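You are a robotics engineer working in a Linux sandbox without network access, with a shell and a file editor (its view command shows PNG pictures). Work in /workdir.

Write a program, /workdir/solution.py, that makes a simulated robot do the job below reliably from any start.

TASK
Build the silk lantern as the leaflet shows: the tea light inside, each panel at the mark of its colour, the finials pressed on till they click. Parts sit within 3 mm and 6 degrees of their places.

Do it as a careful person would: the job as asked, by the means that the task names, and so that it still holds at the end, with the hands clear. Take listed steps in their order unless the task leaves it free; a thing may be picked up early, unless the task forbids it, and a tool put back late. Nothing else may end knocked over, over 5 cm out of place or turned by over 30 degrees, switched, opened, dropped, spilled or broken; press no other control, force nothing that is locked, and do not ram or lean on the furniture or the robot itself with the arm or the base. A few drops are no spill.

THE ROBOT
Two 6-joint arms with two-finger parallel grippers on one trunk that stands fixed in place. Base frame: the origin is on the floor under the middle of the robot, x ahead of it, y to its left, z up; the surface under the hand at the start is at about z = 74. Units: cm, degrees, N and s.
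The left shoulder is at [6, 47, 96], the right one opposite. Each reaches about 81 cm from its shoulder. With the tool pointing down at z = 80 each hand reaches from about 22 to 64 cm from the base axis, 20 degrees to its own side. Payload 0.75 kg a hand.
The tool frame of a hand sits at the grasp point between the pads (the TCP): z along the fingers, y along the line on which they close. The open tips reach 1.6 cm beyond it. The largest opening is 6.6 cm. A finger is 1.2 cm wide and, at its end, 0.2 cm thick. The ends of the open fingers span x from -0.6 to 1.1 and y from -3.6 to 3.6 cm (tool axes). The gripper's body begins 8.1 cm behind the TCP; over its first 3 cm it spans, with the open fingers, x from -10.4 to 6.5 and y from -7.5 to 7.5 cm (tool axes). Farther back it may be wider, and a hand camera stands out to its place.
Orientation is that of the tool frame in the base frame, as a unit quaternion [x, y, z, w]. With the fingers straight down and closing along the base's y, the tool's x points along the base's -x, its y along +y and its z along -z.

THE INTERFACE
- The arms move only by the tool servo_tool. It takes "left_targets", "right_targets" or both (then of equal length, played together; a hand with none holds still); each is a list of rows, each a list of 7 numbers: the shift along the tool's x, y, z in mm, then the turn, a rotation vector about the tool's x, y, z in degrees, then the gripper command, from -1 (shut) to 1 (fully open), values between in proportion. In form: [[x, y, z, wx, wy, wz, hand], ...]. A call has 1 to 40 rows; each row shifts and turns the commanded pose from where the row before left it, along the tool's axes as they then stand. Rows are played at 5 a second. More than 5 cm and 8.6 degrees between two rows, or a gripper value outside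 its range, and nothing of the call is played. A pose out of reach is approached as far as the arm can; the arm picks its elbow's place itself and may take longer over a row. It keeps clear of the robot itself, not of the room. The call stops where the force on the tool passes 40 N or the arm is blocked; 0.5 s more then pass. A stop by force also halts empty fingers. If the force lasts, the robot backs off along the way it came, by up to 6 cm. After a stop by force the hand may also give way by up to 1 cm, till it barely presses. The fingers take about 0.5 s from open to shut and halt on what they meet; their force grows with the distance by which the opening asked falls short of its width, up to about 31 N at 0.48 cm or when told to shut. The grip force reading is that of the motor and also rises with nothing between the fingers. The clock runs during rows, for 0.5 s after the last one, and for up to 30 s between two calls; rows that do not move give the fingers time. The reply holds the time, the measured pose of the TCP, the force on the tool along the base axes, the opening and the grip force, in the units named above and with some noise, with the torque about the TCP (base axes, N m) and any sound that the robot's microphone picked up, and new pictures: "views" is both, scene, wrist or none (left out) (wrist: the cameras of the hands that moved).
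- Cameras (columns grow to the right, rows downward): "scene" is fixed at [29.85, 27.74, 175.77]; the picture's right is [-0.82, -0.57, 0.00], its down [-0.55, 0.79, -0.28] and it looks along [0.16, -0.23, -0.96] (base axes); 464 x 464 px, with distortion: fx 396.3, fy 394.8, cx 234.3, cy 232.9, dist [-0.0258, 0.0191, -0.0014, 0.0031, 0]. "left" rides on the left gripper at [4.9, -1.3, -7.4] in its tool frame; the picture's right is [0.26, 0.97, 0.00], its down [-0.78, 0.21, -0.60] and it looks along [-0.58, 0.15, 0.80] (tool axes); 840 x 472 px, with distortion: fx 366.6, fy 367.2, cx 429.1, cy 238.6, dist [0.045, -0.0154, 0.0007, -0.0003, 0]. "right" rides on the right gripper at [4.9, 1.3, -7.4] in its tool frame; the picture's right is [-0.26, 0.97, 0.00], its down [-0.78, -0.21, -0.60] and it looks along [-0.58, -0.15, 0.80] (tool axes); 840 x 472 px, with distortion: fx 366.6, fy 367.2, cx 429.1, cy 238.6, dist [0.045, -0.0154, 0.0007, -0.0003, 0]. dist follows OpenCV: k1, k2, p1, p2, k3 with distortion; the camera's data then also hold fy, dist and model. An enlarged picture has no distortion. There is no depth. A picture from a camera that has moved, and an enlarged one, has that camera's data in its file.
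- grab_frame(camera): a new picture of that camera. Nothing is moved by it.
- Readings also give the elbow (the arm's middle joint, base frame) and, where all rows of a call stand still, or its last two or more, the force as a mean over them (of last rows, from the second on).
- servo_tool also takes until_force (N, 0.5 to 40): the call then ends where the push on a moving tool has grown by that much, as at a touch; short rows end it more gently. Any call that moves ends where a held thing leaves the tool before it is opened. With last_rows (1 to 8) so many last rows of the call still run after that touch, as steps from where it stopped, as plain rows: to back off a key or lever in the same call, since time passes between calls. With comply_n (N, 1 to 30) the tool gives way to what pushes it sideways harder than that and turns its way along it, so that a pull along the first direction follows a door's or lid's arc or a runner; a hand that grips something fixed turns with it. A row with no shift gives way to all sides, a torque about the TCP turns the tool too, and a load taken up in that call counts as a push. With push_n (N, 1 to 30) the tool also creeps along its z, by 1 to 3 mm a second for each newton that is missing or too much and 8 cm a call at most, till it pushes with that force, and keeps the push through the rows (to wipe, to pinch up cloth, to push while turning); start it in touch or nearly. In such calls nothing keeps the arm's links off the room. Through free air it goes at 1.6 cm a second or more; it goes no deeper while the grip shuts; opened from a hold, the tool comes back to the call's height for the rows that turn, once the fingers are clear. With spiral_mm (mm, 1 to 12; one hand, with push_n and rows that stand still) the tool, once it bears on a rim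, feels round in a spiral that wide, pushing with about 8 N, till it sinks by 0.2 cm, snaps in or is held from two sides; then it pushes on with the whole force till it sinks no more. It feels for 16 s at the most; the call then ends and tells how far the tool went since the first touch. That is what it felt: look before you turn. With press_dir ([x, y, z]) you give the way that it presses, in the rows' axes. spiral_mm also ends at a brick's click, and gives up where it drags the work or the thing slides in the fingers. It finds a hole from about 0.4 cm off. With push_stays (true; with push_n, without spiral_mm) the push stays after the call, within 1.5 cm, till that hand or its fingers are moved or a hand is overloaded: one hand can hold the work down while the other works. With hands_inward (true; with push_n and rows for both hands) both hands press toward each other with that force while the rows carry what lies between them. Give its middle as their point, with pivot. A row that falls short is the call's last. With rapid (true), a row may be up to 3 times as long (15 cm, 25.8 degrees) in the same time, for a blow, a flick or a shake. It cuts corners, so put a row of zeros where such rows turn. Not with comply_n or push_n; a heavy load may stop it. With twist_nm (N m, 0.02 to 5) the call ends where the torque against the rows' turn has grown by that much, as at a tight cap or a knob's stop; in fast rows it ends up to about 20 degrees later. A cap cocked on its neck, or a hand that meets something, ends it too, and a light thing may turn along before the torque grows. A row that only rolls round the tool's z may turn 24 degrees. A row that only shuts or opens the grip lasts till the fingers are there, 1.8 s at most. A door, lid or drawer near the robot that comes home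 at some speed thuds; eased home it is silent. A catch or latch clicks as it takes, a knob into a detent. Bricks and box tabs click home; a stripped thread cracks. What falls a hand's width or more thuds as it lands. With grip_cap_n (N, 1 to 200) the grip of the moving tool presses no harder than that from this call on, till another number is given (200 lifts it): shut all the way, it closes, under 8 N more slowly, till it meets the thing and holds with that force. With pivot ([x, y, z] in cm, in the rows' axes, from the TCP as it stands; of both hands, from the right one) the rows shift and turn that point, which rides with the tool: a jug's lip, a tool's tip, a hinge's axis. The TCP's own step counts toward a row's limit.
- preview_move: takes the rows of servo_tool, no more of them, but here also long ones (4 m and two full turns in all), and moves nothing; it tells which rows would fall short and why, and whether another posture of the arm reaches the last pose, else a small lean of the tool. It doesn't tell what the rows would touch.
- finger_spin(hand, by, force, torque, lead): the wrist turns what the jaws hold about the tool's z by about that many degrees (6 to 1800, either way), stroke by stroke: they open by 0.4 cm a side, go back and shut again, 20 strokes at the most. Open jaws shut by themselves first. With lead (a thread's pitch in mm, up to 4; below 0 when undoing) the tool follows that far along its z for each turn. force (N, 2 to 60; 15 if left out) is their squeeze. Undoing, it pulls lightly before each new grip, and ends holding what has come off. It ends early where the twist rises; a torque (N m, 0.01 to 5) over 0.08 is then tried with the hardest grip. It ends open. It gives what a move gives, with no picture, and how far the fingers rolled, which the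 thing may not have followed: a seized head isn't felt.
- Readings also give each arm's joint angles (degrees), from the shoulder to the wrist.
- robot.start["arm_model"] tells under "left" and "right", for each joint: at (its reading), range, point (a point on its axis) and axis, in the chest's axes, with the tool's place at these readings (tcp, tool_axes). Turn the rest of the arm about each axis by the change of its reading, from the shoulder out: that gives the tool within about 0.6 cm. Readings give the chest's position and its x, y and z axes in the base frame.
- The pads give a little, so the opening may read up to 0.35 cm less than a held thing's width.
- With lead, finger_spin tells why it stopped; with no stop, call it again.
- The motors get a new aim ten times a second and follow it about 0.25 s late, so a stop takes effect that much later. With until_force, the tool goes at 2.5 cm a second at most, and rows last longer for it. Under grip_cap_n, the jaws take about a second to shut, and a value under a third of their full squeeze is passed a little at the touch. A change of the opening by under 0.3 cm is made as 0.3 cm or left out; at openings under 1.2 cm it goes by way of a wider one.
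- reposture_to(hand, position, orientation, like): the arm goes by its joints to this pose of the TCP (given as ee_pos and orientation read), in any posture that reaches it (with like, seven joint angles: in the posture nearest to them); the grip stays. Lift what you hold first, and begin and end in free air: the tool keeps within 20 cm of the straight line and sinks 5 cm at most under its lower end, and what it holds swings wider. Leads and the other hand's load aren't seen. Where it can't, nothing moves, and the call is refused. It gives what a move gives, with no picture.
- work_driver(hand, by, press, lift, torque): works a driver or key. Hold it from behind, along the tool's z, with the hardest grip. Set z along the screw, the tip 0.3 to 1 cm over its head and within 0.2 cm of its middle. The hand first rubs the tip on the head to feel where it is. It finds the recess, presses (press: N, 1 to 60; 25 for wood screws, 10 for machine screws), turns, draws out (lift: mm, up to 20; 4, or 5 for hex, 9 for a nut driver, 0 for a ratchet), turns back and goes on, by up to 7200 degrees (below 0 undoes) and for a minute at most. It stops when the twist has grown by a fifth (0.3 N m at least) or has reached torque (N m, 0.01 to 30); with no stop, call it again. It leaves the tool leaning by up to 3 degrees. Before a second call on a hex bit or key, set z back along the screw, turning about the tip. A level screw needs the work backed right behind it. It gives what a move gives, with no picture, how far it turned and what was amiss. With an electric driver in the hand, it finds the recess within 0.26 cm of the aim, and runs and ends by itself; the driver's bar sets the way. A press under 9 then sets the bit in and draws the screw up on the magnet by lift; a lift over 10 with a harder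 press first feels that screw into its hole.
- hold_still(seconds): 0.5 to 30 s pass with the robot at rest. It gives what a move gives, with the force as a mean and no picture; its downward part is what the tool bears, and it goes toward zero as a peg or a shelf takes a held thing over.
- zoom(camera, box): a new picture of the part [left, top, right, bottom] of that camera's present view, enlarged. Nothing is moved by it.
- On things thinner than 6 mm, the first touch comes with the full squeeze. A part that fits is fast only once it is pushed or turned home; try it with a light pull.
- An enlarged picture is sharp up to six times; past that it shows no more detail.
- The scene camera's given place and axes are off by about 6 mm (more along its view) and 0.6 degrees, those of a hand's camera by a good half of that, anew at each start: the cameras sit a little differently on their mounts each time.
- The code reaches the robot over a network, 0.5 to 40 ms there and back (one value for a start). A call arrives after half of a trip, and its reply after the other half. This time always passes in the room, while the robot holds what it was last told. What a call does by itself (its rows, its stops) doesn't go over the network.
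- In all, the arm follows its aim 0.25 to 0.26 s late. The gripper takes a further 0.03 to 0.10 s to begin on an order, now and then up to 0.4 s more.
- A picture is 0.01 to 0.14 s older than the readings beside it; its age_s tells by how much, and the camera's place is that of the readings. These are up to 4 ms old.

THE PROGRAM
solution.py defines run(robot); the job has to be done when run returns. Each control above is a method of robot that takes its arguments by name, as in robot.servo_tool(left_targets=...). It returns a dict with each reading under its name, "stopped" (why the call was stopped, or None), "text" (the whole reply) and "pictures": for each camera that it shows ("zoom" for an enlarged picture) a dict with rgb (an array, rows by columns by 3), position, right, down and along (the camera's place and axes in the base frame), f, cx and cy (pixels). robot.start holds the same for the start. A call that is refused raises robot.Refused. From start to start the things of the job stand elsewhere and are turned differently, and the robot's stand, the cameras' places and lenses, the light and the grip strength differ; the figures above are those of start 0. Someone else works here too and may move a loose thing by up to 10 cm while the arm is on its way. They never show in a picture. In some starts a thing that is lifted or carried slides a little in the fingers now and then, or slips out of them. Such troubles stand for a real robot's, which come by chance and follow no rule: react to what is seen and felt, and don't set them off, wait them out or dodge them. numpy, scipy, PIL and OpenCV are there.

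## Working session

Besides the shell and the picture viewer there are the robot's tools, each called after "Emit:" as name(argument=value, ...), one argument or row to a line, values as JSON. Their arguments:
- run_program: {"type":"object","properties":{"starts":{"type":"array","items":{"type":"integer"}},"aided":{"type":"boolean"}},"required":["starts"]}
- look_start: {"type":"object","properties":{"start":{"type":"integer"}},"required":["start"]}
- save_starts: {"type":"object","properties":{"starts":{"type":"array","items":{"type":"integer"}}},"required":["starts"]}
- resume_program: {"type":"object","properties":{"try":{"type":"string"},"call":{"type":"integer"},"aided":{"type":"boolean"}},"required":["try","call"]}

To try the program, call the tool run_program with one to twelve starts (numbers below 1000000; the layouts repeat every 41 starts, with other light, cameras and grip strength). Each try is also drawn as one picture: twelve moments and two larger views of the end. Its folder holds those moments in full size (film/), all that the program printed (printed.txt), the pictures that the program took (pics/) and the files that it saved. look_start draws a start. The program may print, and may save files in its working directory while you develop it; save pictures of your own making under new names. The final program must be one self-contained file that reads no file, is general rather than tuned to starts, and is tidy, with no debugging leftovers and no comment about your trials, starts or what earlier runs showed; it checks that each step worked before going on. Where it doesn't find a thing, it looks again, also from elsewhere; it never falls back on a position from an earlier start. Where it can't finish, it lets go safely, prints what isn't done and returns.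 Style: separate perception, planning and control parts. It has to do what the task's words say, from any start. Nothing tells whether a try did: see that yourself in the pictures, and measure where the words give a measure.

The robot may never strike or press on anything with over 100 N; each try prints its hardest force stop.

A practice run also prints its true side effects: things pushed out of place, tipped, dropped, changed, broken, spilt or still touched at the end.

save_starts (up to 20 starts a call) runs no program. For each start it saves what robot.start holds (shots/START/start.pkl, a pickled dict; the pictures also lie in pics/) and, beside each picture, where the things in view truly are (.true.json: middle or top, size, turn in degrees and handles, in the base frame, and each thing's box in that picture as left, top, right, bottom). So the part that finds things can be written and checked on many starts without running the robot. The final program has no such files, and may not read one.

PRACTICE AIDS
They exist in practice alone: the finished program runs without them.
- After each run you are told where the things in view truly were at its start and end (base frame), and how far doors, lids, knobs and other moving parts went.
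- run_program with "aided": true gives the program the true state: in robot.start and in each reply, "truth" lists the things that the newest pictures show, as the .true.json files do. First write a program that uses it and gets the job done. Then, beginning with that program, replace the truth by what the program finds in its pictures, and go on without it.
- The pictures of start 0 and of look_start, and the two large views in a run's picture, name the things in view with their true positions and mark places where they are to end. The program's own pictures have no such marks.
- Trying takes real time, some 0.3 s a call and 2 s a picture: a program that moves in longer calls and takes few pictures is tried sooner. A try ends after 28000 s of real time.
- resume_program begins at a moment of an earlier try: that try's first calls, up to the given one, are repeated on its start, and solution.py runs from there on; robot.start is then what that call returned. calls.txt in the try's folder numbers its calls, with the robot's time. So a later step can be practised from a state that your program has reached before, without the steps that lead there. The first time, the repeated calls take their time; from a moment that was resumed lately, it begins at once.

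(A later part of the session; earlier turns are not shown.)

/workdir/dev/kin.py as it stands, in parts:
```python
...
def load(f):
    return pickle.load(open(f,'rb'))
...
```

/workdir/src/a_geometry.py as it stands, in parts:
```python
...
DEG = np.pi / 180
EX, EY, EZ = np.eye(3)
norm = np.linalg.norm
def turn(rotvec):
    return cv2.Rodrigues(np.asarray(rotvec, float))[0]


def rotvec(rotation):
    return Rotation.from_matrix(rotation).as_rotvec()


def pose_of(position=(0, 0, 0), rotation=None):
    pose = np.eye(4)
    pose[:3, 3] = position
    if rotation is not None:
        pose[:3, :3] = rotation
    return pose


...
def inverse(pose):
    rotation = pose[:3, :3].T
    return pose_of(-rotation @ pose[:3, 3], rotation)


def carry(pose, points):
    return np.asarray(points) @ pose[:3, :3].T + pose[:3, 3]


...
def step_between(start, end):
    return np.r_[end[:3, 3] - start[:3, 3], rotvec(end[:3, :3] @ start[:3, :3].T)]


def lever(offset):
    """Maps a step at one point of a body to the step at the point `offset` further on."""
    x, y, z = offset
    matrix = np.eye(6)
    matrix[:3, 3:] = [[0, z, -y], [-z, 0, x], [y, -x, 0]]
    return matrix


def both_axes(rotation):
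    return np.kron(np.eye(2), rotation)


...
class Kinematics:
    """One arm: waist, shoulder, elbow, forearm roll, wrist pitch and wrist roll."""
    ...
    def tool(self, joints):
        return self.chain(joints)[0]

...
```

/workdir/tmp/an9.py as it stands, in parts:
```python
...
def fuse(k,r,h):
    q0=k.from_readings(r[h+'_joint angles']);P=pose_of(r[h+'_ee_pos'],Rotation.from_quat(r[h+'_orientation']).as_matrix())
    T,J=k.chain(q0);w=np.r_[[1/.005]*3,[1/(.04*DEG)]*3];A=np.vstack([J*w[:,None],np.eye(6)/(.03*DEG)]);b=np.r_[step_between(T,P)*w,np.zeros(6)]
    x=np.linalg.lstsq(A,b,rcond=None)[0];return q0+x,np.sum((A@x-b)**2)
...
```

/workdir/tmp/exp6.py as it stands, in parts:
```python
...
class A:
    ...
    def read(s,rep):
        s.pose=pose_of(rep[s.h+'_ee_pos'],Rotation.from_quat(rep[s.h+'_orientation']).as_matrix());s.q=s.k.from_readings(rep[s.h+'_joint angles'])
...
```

```bash
cd /workdir; cat > tmp/an13.py <<'E'
exec(open('tmp/an9.py').read().split('ims=[]')[0])
sys.path.insert(0,'dev');from plot import plot
L=pickle.load(open(f'runs/011_start20/log.pkl','rb'))[:-1];M={m:i for i,l in enumerate(L) for m in l[2].get('marks',[])};h='left';k=Kinematics(h)
Y=np.array([fuse(k,l[2],h)[0] for l in L])/DEG;U=np.array([l[2].get('u',np.zeros(6)) for l in L])/DEG;E=U-Y
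for m in('ab','ab1'):
  for o in(3,4):print(m,E[M[m]+o:M[m]+21:2].mean(0),E[M[m]+o:M[m]+21:2].std(0))
a,b=M['steps'],M['ramp'];d=np.diff(Y[a:b+1],axis=0);e=E[a+1:b+1]
for j in(0,3,4,5):
    print(j,' '.join('%.2f+-%.3f'%(e[x,j].mean(),e[x,j].std()) for x in(d[:,j]>.08,d[:,j]<-.08)))
print('others',d[:,1:3].std(0),np.diff([l[2]['t'] for l in L[a:a+8]]),[l[2]['real'] for l in L[a:a+8]])
for i in range(M['ramp'],M['end']+1):print(Y[i]-Y[M['ramp']],E[i])
E
python3 tmp/an13.py
```

```text
ab [ 0.179 -0.397 -0.007 -0.014  0.206  0.195] [0.045 0.046 0.155 0.042 0.24  0.198]
ab [-0.112 -0.388  0.105 -0.323 -0.315 -0.058] [0.079 0.026 0.121 0.06  0.274 0.142]
ab1 [ 0.19  -0.33   0.074  0.041  0.294  0.229] [0.083 0.018 0.124 0.112 0.197 0.248]
ab1 [-0.14  -0.31   0.084 -0.329 -0.373 -0.043] [0.1   0.02  0.108 0.121 0.204 0.101]
0 0.16+-0.056 -0.18+-0.068
3 0.03+-0.143 -0.05+-0.146
4 0.05+-0.258 -0.29+-0.180
5 0.05+-0.304 -0.09+-0.161
others [0.03 0.04] [0.8 0.7 0.8 0.7 0.8 0.7 0.8] [0.5398547649383545, 0.45090818405151367, 0.6751184463500977, 0.43338751792907715, 0.43976545333862305, 0.421741247177124, 0.42347121238708496, 1.744398593902588]
[0. 0. 0. 0. 0. 0.] [ 0.249 -0.732 -0.27   0.073  0.22  -0.072]
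[ 0.201  0.037 -0.06  -0.025  0.055 -0.019] [ 0.098 -0.769 -0.21   0.149  0.215 -0.004]
[ 0.207  0.031 -0.049 -0.023  0.063 -0.017] [ 0.142 -0.763 -0.221  0.197  0.257  0.044]
[ 0.27   0.022  0.022 -0.037  0.031 -0.031] [ 0.129 -0.755 -0.292  0.26   0.339  0.108]
[ 0.312  0.027  0.138  0.257  0.08  -0.024] [ 0.137 -0.759 -0.408  0.017  0.34   0.152]
[ 0.29   0.076  0.048  0.379  0.58  -0.036] [ 0.209 -0.809 -0.318 -0.055 -0.11   0.213]
[0.35  0.081 0.04  0.365 0.574 0.051] [ 0.199 -0.813 -0.31   0.009 -0.054  0.177]
[0.405 0.082 0.057 0.386 0.58  0.07 ] [ 0.194 -0.814 -0.327  0.038 -0.01   0.208]
[0.49  0.099 0.028 0.381 0.558 0.164] [ 0.159 -0.832 -0.298  0.092  0.062  0.163]
[0.495 0.093 0.038 0.383 0.565 0.166] [ 0.204 -0.825 -0.308  0.14   0.105  0.211]
[0.6   0.094 0.055 0.391 0.569 0.185] [ 0.149 -0.826 -0.325  0.182  0.151  0.243]
[0.683 0.082 0.094 0.385 0.59  0.279] [ 0.116 -0.815 -0.364  0.238  0.18   0.199]
[0.695 0.071 0.136 0.371 0.578 0.284] [ 0.154 -0.803 -0.406  0.303  0.242  0.244]
[0.752 0.082 0.141 0.806 0.735 0.375] [ 0.147 -0.815 -0.411 -0.082  0.135  0.203]
[0.753 0.085 0.139 0.842 0.748 0.374] [ 0.196 -0.817 -0.409 -0.069  0.172  0.254]
[0.762 0.112 0.094 0.845 0.777 0.377] [ 0.237 -0.844 -0.364 -0.022  0.193  0.301]
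[0.762 0.112 0.094 0.845 0.777 0.377] [ 0.187 -0.844 -0.364 -0.072  0.143  0.251]
[0.775 0.11  0.097 0.85  0.779 0.382] [ 0.124 -0.842 -0.367 -0.127  0.091  0.196]
[0.775 0.101 0.093 0.85  0.783 0.382] [ 0.074 -0.833 -0.363 -0.177  0.037  0.146]
[0.775 0.101 0.093 0.85  0.783 0.382] [ 0.024 -0.833 -0.363 -0.227 -0.013  0.096]
[0.76  0.115 0.071 0.706 0.807 0.382] [-0.011 -0.848 -0.341 -0.132 -0.087  0.046]
[0.777 0.116 0.086 0.663 0.783 0.369] [-0.078 -0.848 -0.356 -0.139 -0.113  0.008]
[0.764 0.118 0.082 0.657 0.781 0.365] [-0.115 -0.85  -0.352 -0.184 -0.161 -0.037]
[0.747 0.12  0.079 0.657 0.779 0.377] [-0.148 -0.852 -0.349 -0.234 -0.209 -0.1  ]
[0.633 0.097 0.056 0.542 0.756 0.276] [-0.084 -0.829 -0.326 -0.168 -0.236 -0.049]
[0.62  0.099 0.052 0.536 0.754 0.271] [-0.121 -0.831 -0.322 -0.213 -0.284 -0.094]
[0.622 0.107 0.038 0.474 0.743 0.274] [-0.173 -0.839 -0.308 -0.201 -0.323 -0.146]
[ 0.577  0.131 -0.005  0.301  0.772  0.263] [-0.178 -0.863 -0.265 -0.078 -0.402 -0.186]
[ 0.566  0.135 -0.03   0.297  0.761  0.259] [-0.217 -0.867 -0.24  -0.124 -0.441 -0.232]
[ 0.441  0.165 -0.075  0.313  0.764  0.15 ] [-0.142 -0.897 -0.195 -0.19  -0.494 -0.173]
[ 0.38   0.174 -0.075  0.138  0.743  0.069] [-0.131 -0.907 -0.195 -0.064 -0.523 -0.141]
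[ 0.33   0.185 -0.111  0.145  0.713  0.051] [-0.081 -0.917 -0.159 -0.071 -0.493 -0.123]
[ 0.324  0.191 -0.122  0.143  0.705  0.049] [-0.075 -0.923 -0.148 -0.069 -0.485 -0.121]
[ 0.328  0.183 -0.168  0.108  0.679  0.052] [-0.079 -0.916 -0.102 -0.035 -0.459 -0.124]
[ 0.323  0.19  -0.178  0.106  0.671  0.05 ] [-0.074 -0.922 -0.092 -0.033 -0.451 -0.122]
```

```bash
cd /workdir; cat >> tmp/an13.py <<'E'
print('----')
P=[k.tool(y*DEG) for y in Y];R=both_axes(turn(EZ*-55*DEG)).T
for m in('ab','ab1'):
  for o in(3,4):
    X=np.array([R@step_between(P[M[m]+o],p) for p in P[M[m]+o:M[m]+21:2]]);tip=X@lever([0,0,-8.5]).T
    print(m,'tcp mm',X[:,:3].std(0)*10,'deg',X[:,3:].std(0)/DEG,'tip',tip[:,:2].std(0)*10)
E
python3 tmp/an13.py | sed -n '/----/,$p'
```

```text
----
ab tcp mm [0.724 0.48  0.812] deg [0.036 0.228 0.182] tip [1.054 0.522]
ab tcp mm [0.747 0.572 0.619] deg [0.063 0.225 0.103] tip [1.079 0.552]
ab1 tcp mm [0.687 0.54  0.604] deg [0.115 0.194 0.176] tip [0.973 0.549]
ab1 tcp mm [0.717 0.57  0.608] deg [0.123 0.21  0.052] tip [1.027 0.518]
```

```bash
cd /workdir; python3 - <<'E'
import pickle,cv2,numpy as np
L=pickle.load(open('runs/009_start20/log.pkl','rb'))
P=[(i,c,cv2.imdecode(p['png'],1),r) for i,(n,k,r) in enumerate(L) for c,p in r['pictures'].items()]
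print([(i,c) for i,c,_,_ in P])
g=lambda im:((im/255.)**.6*255).astype(np.uint8)
R=[x for x in P if x[1]=='right'][1:6]
print([x[3]['right_finger_gap'] for x in R])
cv2.imwrite('tmp/a.png',np.vstack([np.hstack([g(R[0][2]),g(R[2][2])]),np.hstack([g(R[3][2]),g(R[4][2])])]))
cv2.imwrite('tmp/b.png',np.vstack([np.hstack([g(P[-4][2]),g(P[-3][2])]),np.hstack([g(P[-2][2]),g(P[-1][2])])]))
E
```

```text
[(0, 'scene'), (0, 'right'), (0, 'left'), (4, 'left'), (5, 'left'), (6, 'left'), (7, 'left'), (8, 'left'), (10, 'left'), (11, 'left'), (12, 'left'), (13, 'left'), (14, 'left'), (15, 'left'), (16, 'left'), (17, 'left'), (18, 'left'), (19, 'left'), (20, 'left'), (21, 'left'), (22, 'left'), (23, 'left'), (24, 'left'), (25, 'left'), (26, 'left'), (27, 'left'), (28, 'left'), (29, 'left'), (30, 'left'), (31, 'left'), (32, 'left'), (33, 'left'), (34, 'left'), (35, 'left'), (36, 'left'), (37, 'left'), (38, 'left'), (39, 'left'), (40, 'left'), (41, 'left'), (42, 'left'), (43, 'left'), (137, 'right'), (138, 'right'), (139, 'right'), (140, 'right'), (141, 'right'), (143, 'right'), (144, 'right'), (145, 'right'), (146, 'right'), (147, 'right'), (148, 'right'), (149, 'right'), (150, 'right'), (151, 'right'), (152, 'right'), (153, 'right'), (154, 'right'), (155, 'right'), (156, 'right'), (157, 'right'), (158, 'right'), (159, 'right'), (160, 'right'), (161, 'right'), (162, 'right'), (163, 'right'), (164, 'right'), (165, 'right'), (166, 'right'), (167, 'right'), (168, 'right'), (169, 'right'), (170, 'right'), (171, 'right'), (172, 'right'), (173, 'right'), (174, 'right'), (175, 'right'), (176, 'right'), (271, 'left'), (274, 'left'), (277, 'left'), (280, 'left')]
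[6.59, 4.59, 2.59, 1.29, 0.0]
```

View /workdir/tmp/a.png

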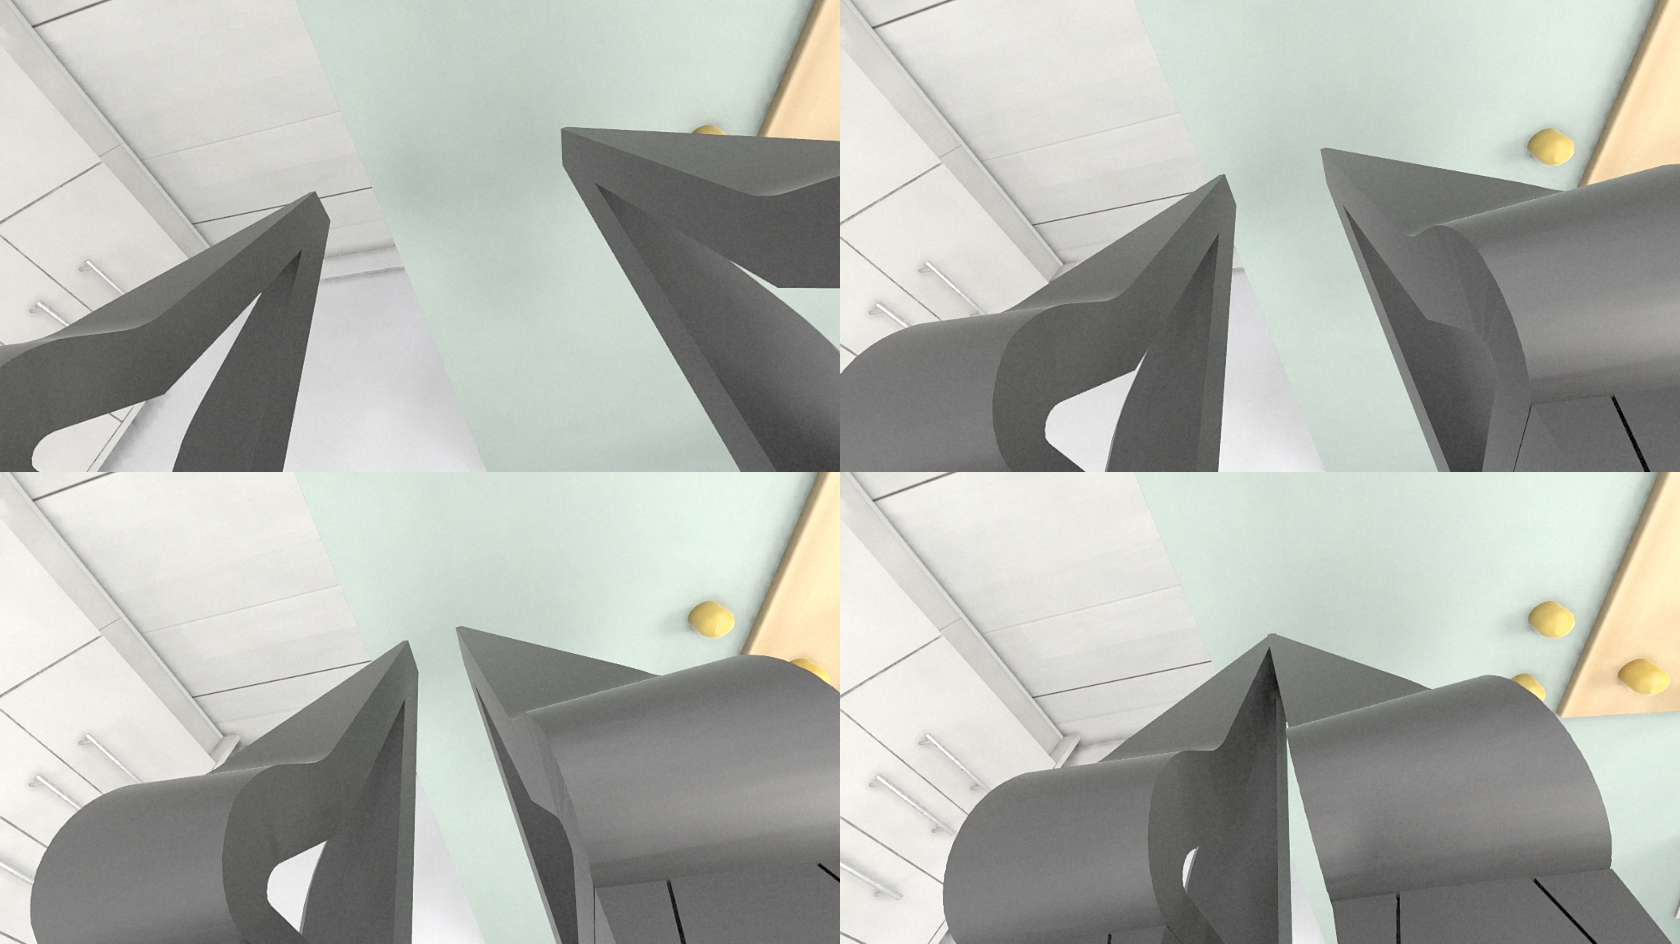

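View /workdir/tmp/b.png

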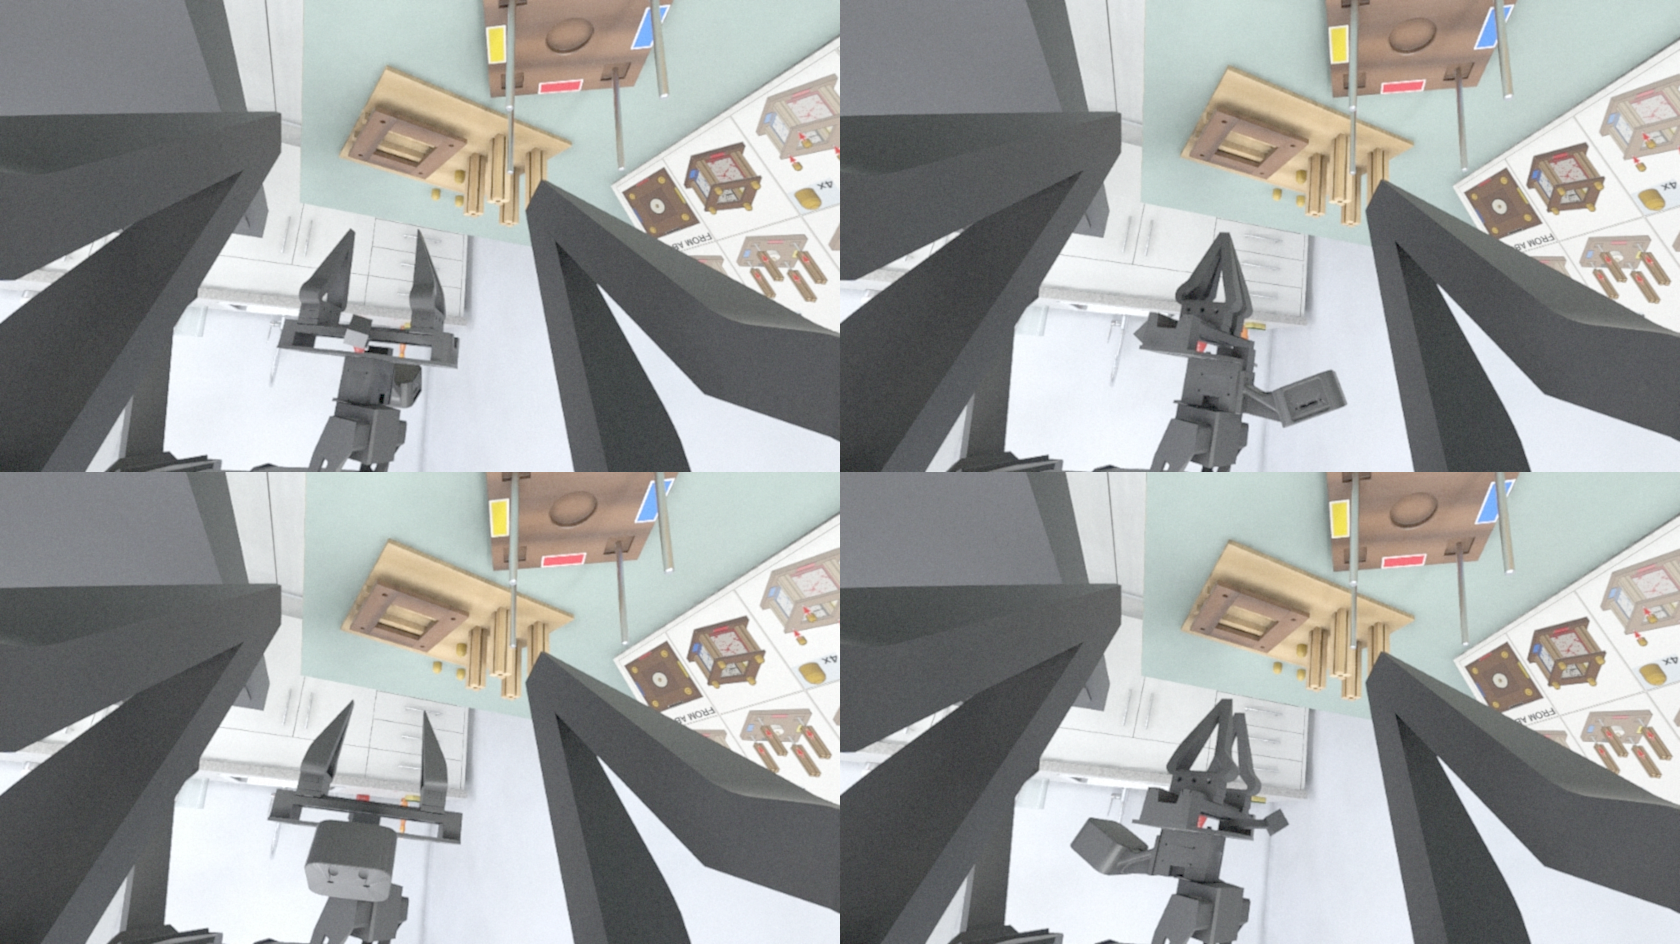

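```bash
cd /workdir; cat > tmp/hand.py <<'E'
exec(open('src/a_geometry.py').read());import pickle
from scipy.optimize import least_squares
np.set_printoptions(precision=3,suppress=True,linewidth=220)
L=pickle.load(open('runs/009_start20/log.pkl','rb'))
def cam(p):return pose_of(p['position'],np.array([p['right'],p['down'],p['along']]).T)
def tool(r,h):return pose_of(r[h+'_ee_pos'],Rotation.from_quat(r[h+'_orientation']).as_matrix())
for h in('left','right'):
    M=[inverse(tool(r,h))@cam(r['pictures'][h]) for n,k,r in L if h in r['pictures']];M=np.mean(M,0);print(h,M[:3],rotvec(M[:3,:3]))
p=L[137][2]['pictures']['right'];K=np.array([[p['f'],0,p['cx']],[0,p['fy'],p['cy']],[0,0,1]])
def ray(uv):
    x=cv2.undistortPoints(np.array([[uv]],float),K,np.array(p['dist']))[0,0];v=M[:3,:3]@np.r_[x,1];return v/norm(v)
def tri(obs):
    A=[];b=[]
    for g,s,uv in obs:
        v=ray(uv);Q=np.eye(3)-np.outer(v,v);A.append(Q@np.diag([1,1,1]));b.append(Q@(M[:3,3]-[0,s*g/2,0]))
    x=np.linalg.lstsq(np.vstack(A),np.concatenate(b),rcond=None);return x[0],x[1]
def line(obs):
    A=[];b=[]
    for g,s,a,c in obs:
        n=np.cross(ray(a),ray(c));n/=norm(n);A.append(n);b.append(n@(M[:3,3]-[0,s*g/2,0]))
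    A=np.array(A);b=np.array(b);return [np.r_[np.linalg.lstsq(A[:,:2],b-A[:,2]*z,rcond=None)[0],z] for z in(1.6,0,-3,-6)]
print('A-',tri([(6.59,-1,(315,192)),(2.59,-1,(385,174)),(1.29,-1,(407,168))]));print('A+',tri([(6.59,1,(562,127)),(2.59,1,(481,149)),(1.29,1,(456,155))]))
print('B-',tri([(6.59,-1,(330,220)),(2.59,-1,(396,205)),(1.29,-1,(418,199))]));print('B+',tri([(6.59,1,(563,164)),(2.59,1,(487,184))]))
print('in-',line([(6.59,-1,(330,220),(283,470)),(2.59,-1,(396,205),(378,470)),(1.29,-1,(418,199),(412,470))]))
print('in+',line([(6.59,1,(563,164),(741,470)),(2.59,1,(487,184),(599,470))]))
print('out-',line([(6.59,-1,(311,192),(60,332)),(2.59,-1,(381,174),(175,312)),(1.29,-1,(403,168),(215,297)),(0,-1,(427,163),(258,287))]))
print('out+',line([(6.59,1,(567,127),(838,141)),(2.59,1,(486,148),(722,190)),(1.29,1,(461,154),(660,204)),(0,1,(436,161),(592,216))]))
print('knee-',tri([(6.59,-1,(143,326)),(2.59,-1,(277,296)),(1.29,-1,(325,286)),(0,-1,(378,277))]))
# rectify the side views onto planes of the tool
out=[]
for i,ax in((271,1),(274,0),(277,1),(280,0)):
    r=L[i][2];q=r['pictures']['left'];T=inverse(cam(q))@tool(r,'right');zs=np.arange(4,-20,-.05);ws=np.arange(-12,9,.05)
    X=np.zeros((len(zs),len(ws),3));X[...,2]=zs[:,None];X[...,ax]=ws[None];Y=carry(T,X);uv=(Y[...,:2]/Y[...,2:]*q['f']+[q['cx'],q['cy']]).astype('f4')
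    im=cv2.remap(cv2.imdecode(q['png'],1),uv[...,0],uv[...,1],cv2.INTER_CUBIC);im=((im/255.)**.5*255).astype(np.uint8);im[::40,::4]=(0,0,255);im[::4,::40]=(0,0,255);im[80]=255;im[:,240]=255;out.append(im);print(inverse(T)[:3,3])
cv2.imwrite('tmp/a.png',np.hstack(out))
E
python3 tmp/hand.py
```

```text
left [[ 0.256 -0.775 -0.577  4.862]
 [ 0.967  0.205  0.153 -1.306]
 [-0.    -0.597  0.802 -7.294]] [-0.544 -0.418  1.264]
right [[-0.255 -0.776 -0.577  4.862]
 [ 0.967 -0.205 -0.153  1.281]
 [-0.    -0.597  0.802 -7.381]] [-0.449 -0.583  1.759]
A- (array([0.848, 0.283, 1.482]), array([0.002]))
A+ (array([0.913, 0.304, 1.469]), array([0.001]))
B- (array([-0.124,  0.292,  1.479]), array([0.]))
B+ (array([-0.088,  0.286,  1.456]), array([0.002]))
in- [array([-0.101,  0.296,  1.6  ]), array([-0.678,  0.141,  0.   ]), array([-1.76, -0.15, -3.  ]), array([-2.842, -0.44 , -6.   ])]
in+ [array([0.019, 0.258, 1.6  ]), array([-0.584,  0.439,  0.   ]), array([-1.715,  0.779, -3.   ]), array([-2.846,  1.119, -6.   ])]
out- [array([0.778, 0.03 , 1.6  ]), array([ 1.089, -0.683,  0.   ]), array([ 1.672, -2.022, -3.   ]), array([ 2.256, -3.36 , -6.   ])]
out+ [array([0.911, 0.277, 1.6  ]), array([1.258, 0.958, 0.   ]), array([ 1.909,  2.236, -3.   ]), array([ 2.561,  3.514, -6.   ])]
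knee- (array([ 2.068, -0.133, -4.052]), array([0.003]))
[31.413 13.444 -9.372]
[-13.203  31.276  -9.18 ]
[-33.839  -1.732  -9.169]
[ 13.24  -31.014  -8.993]
```

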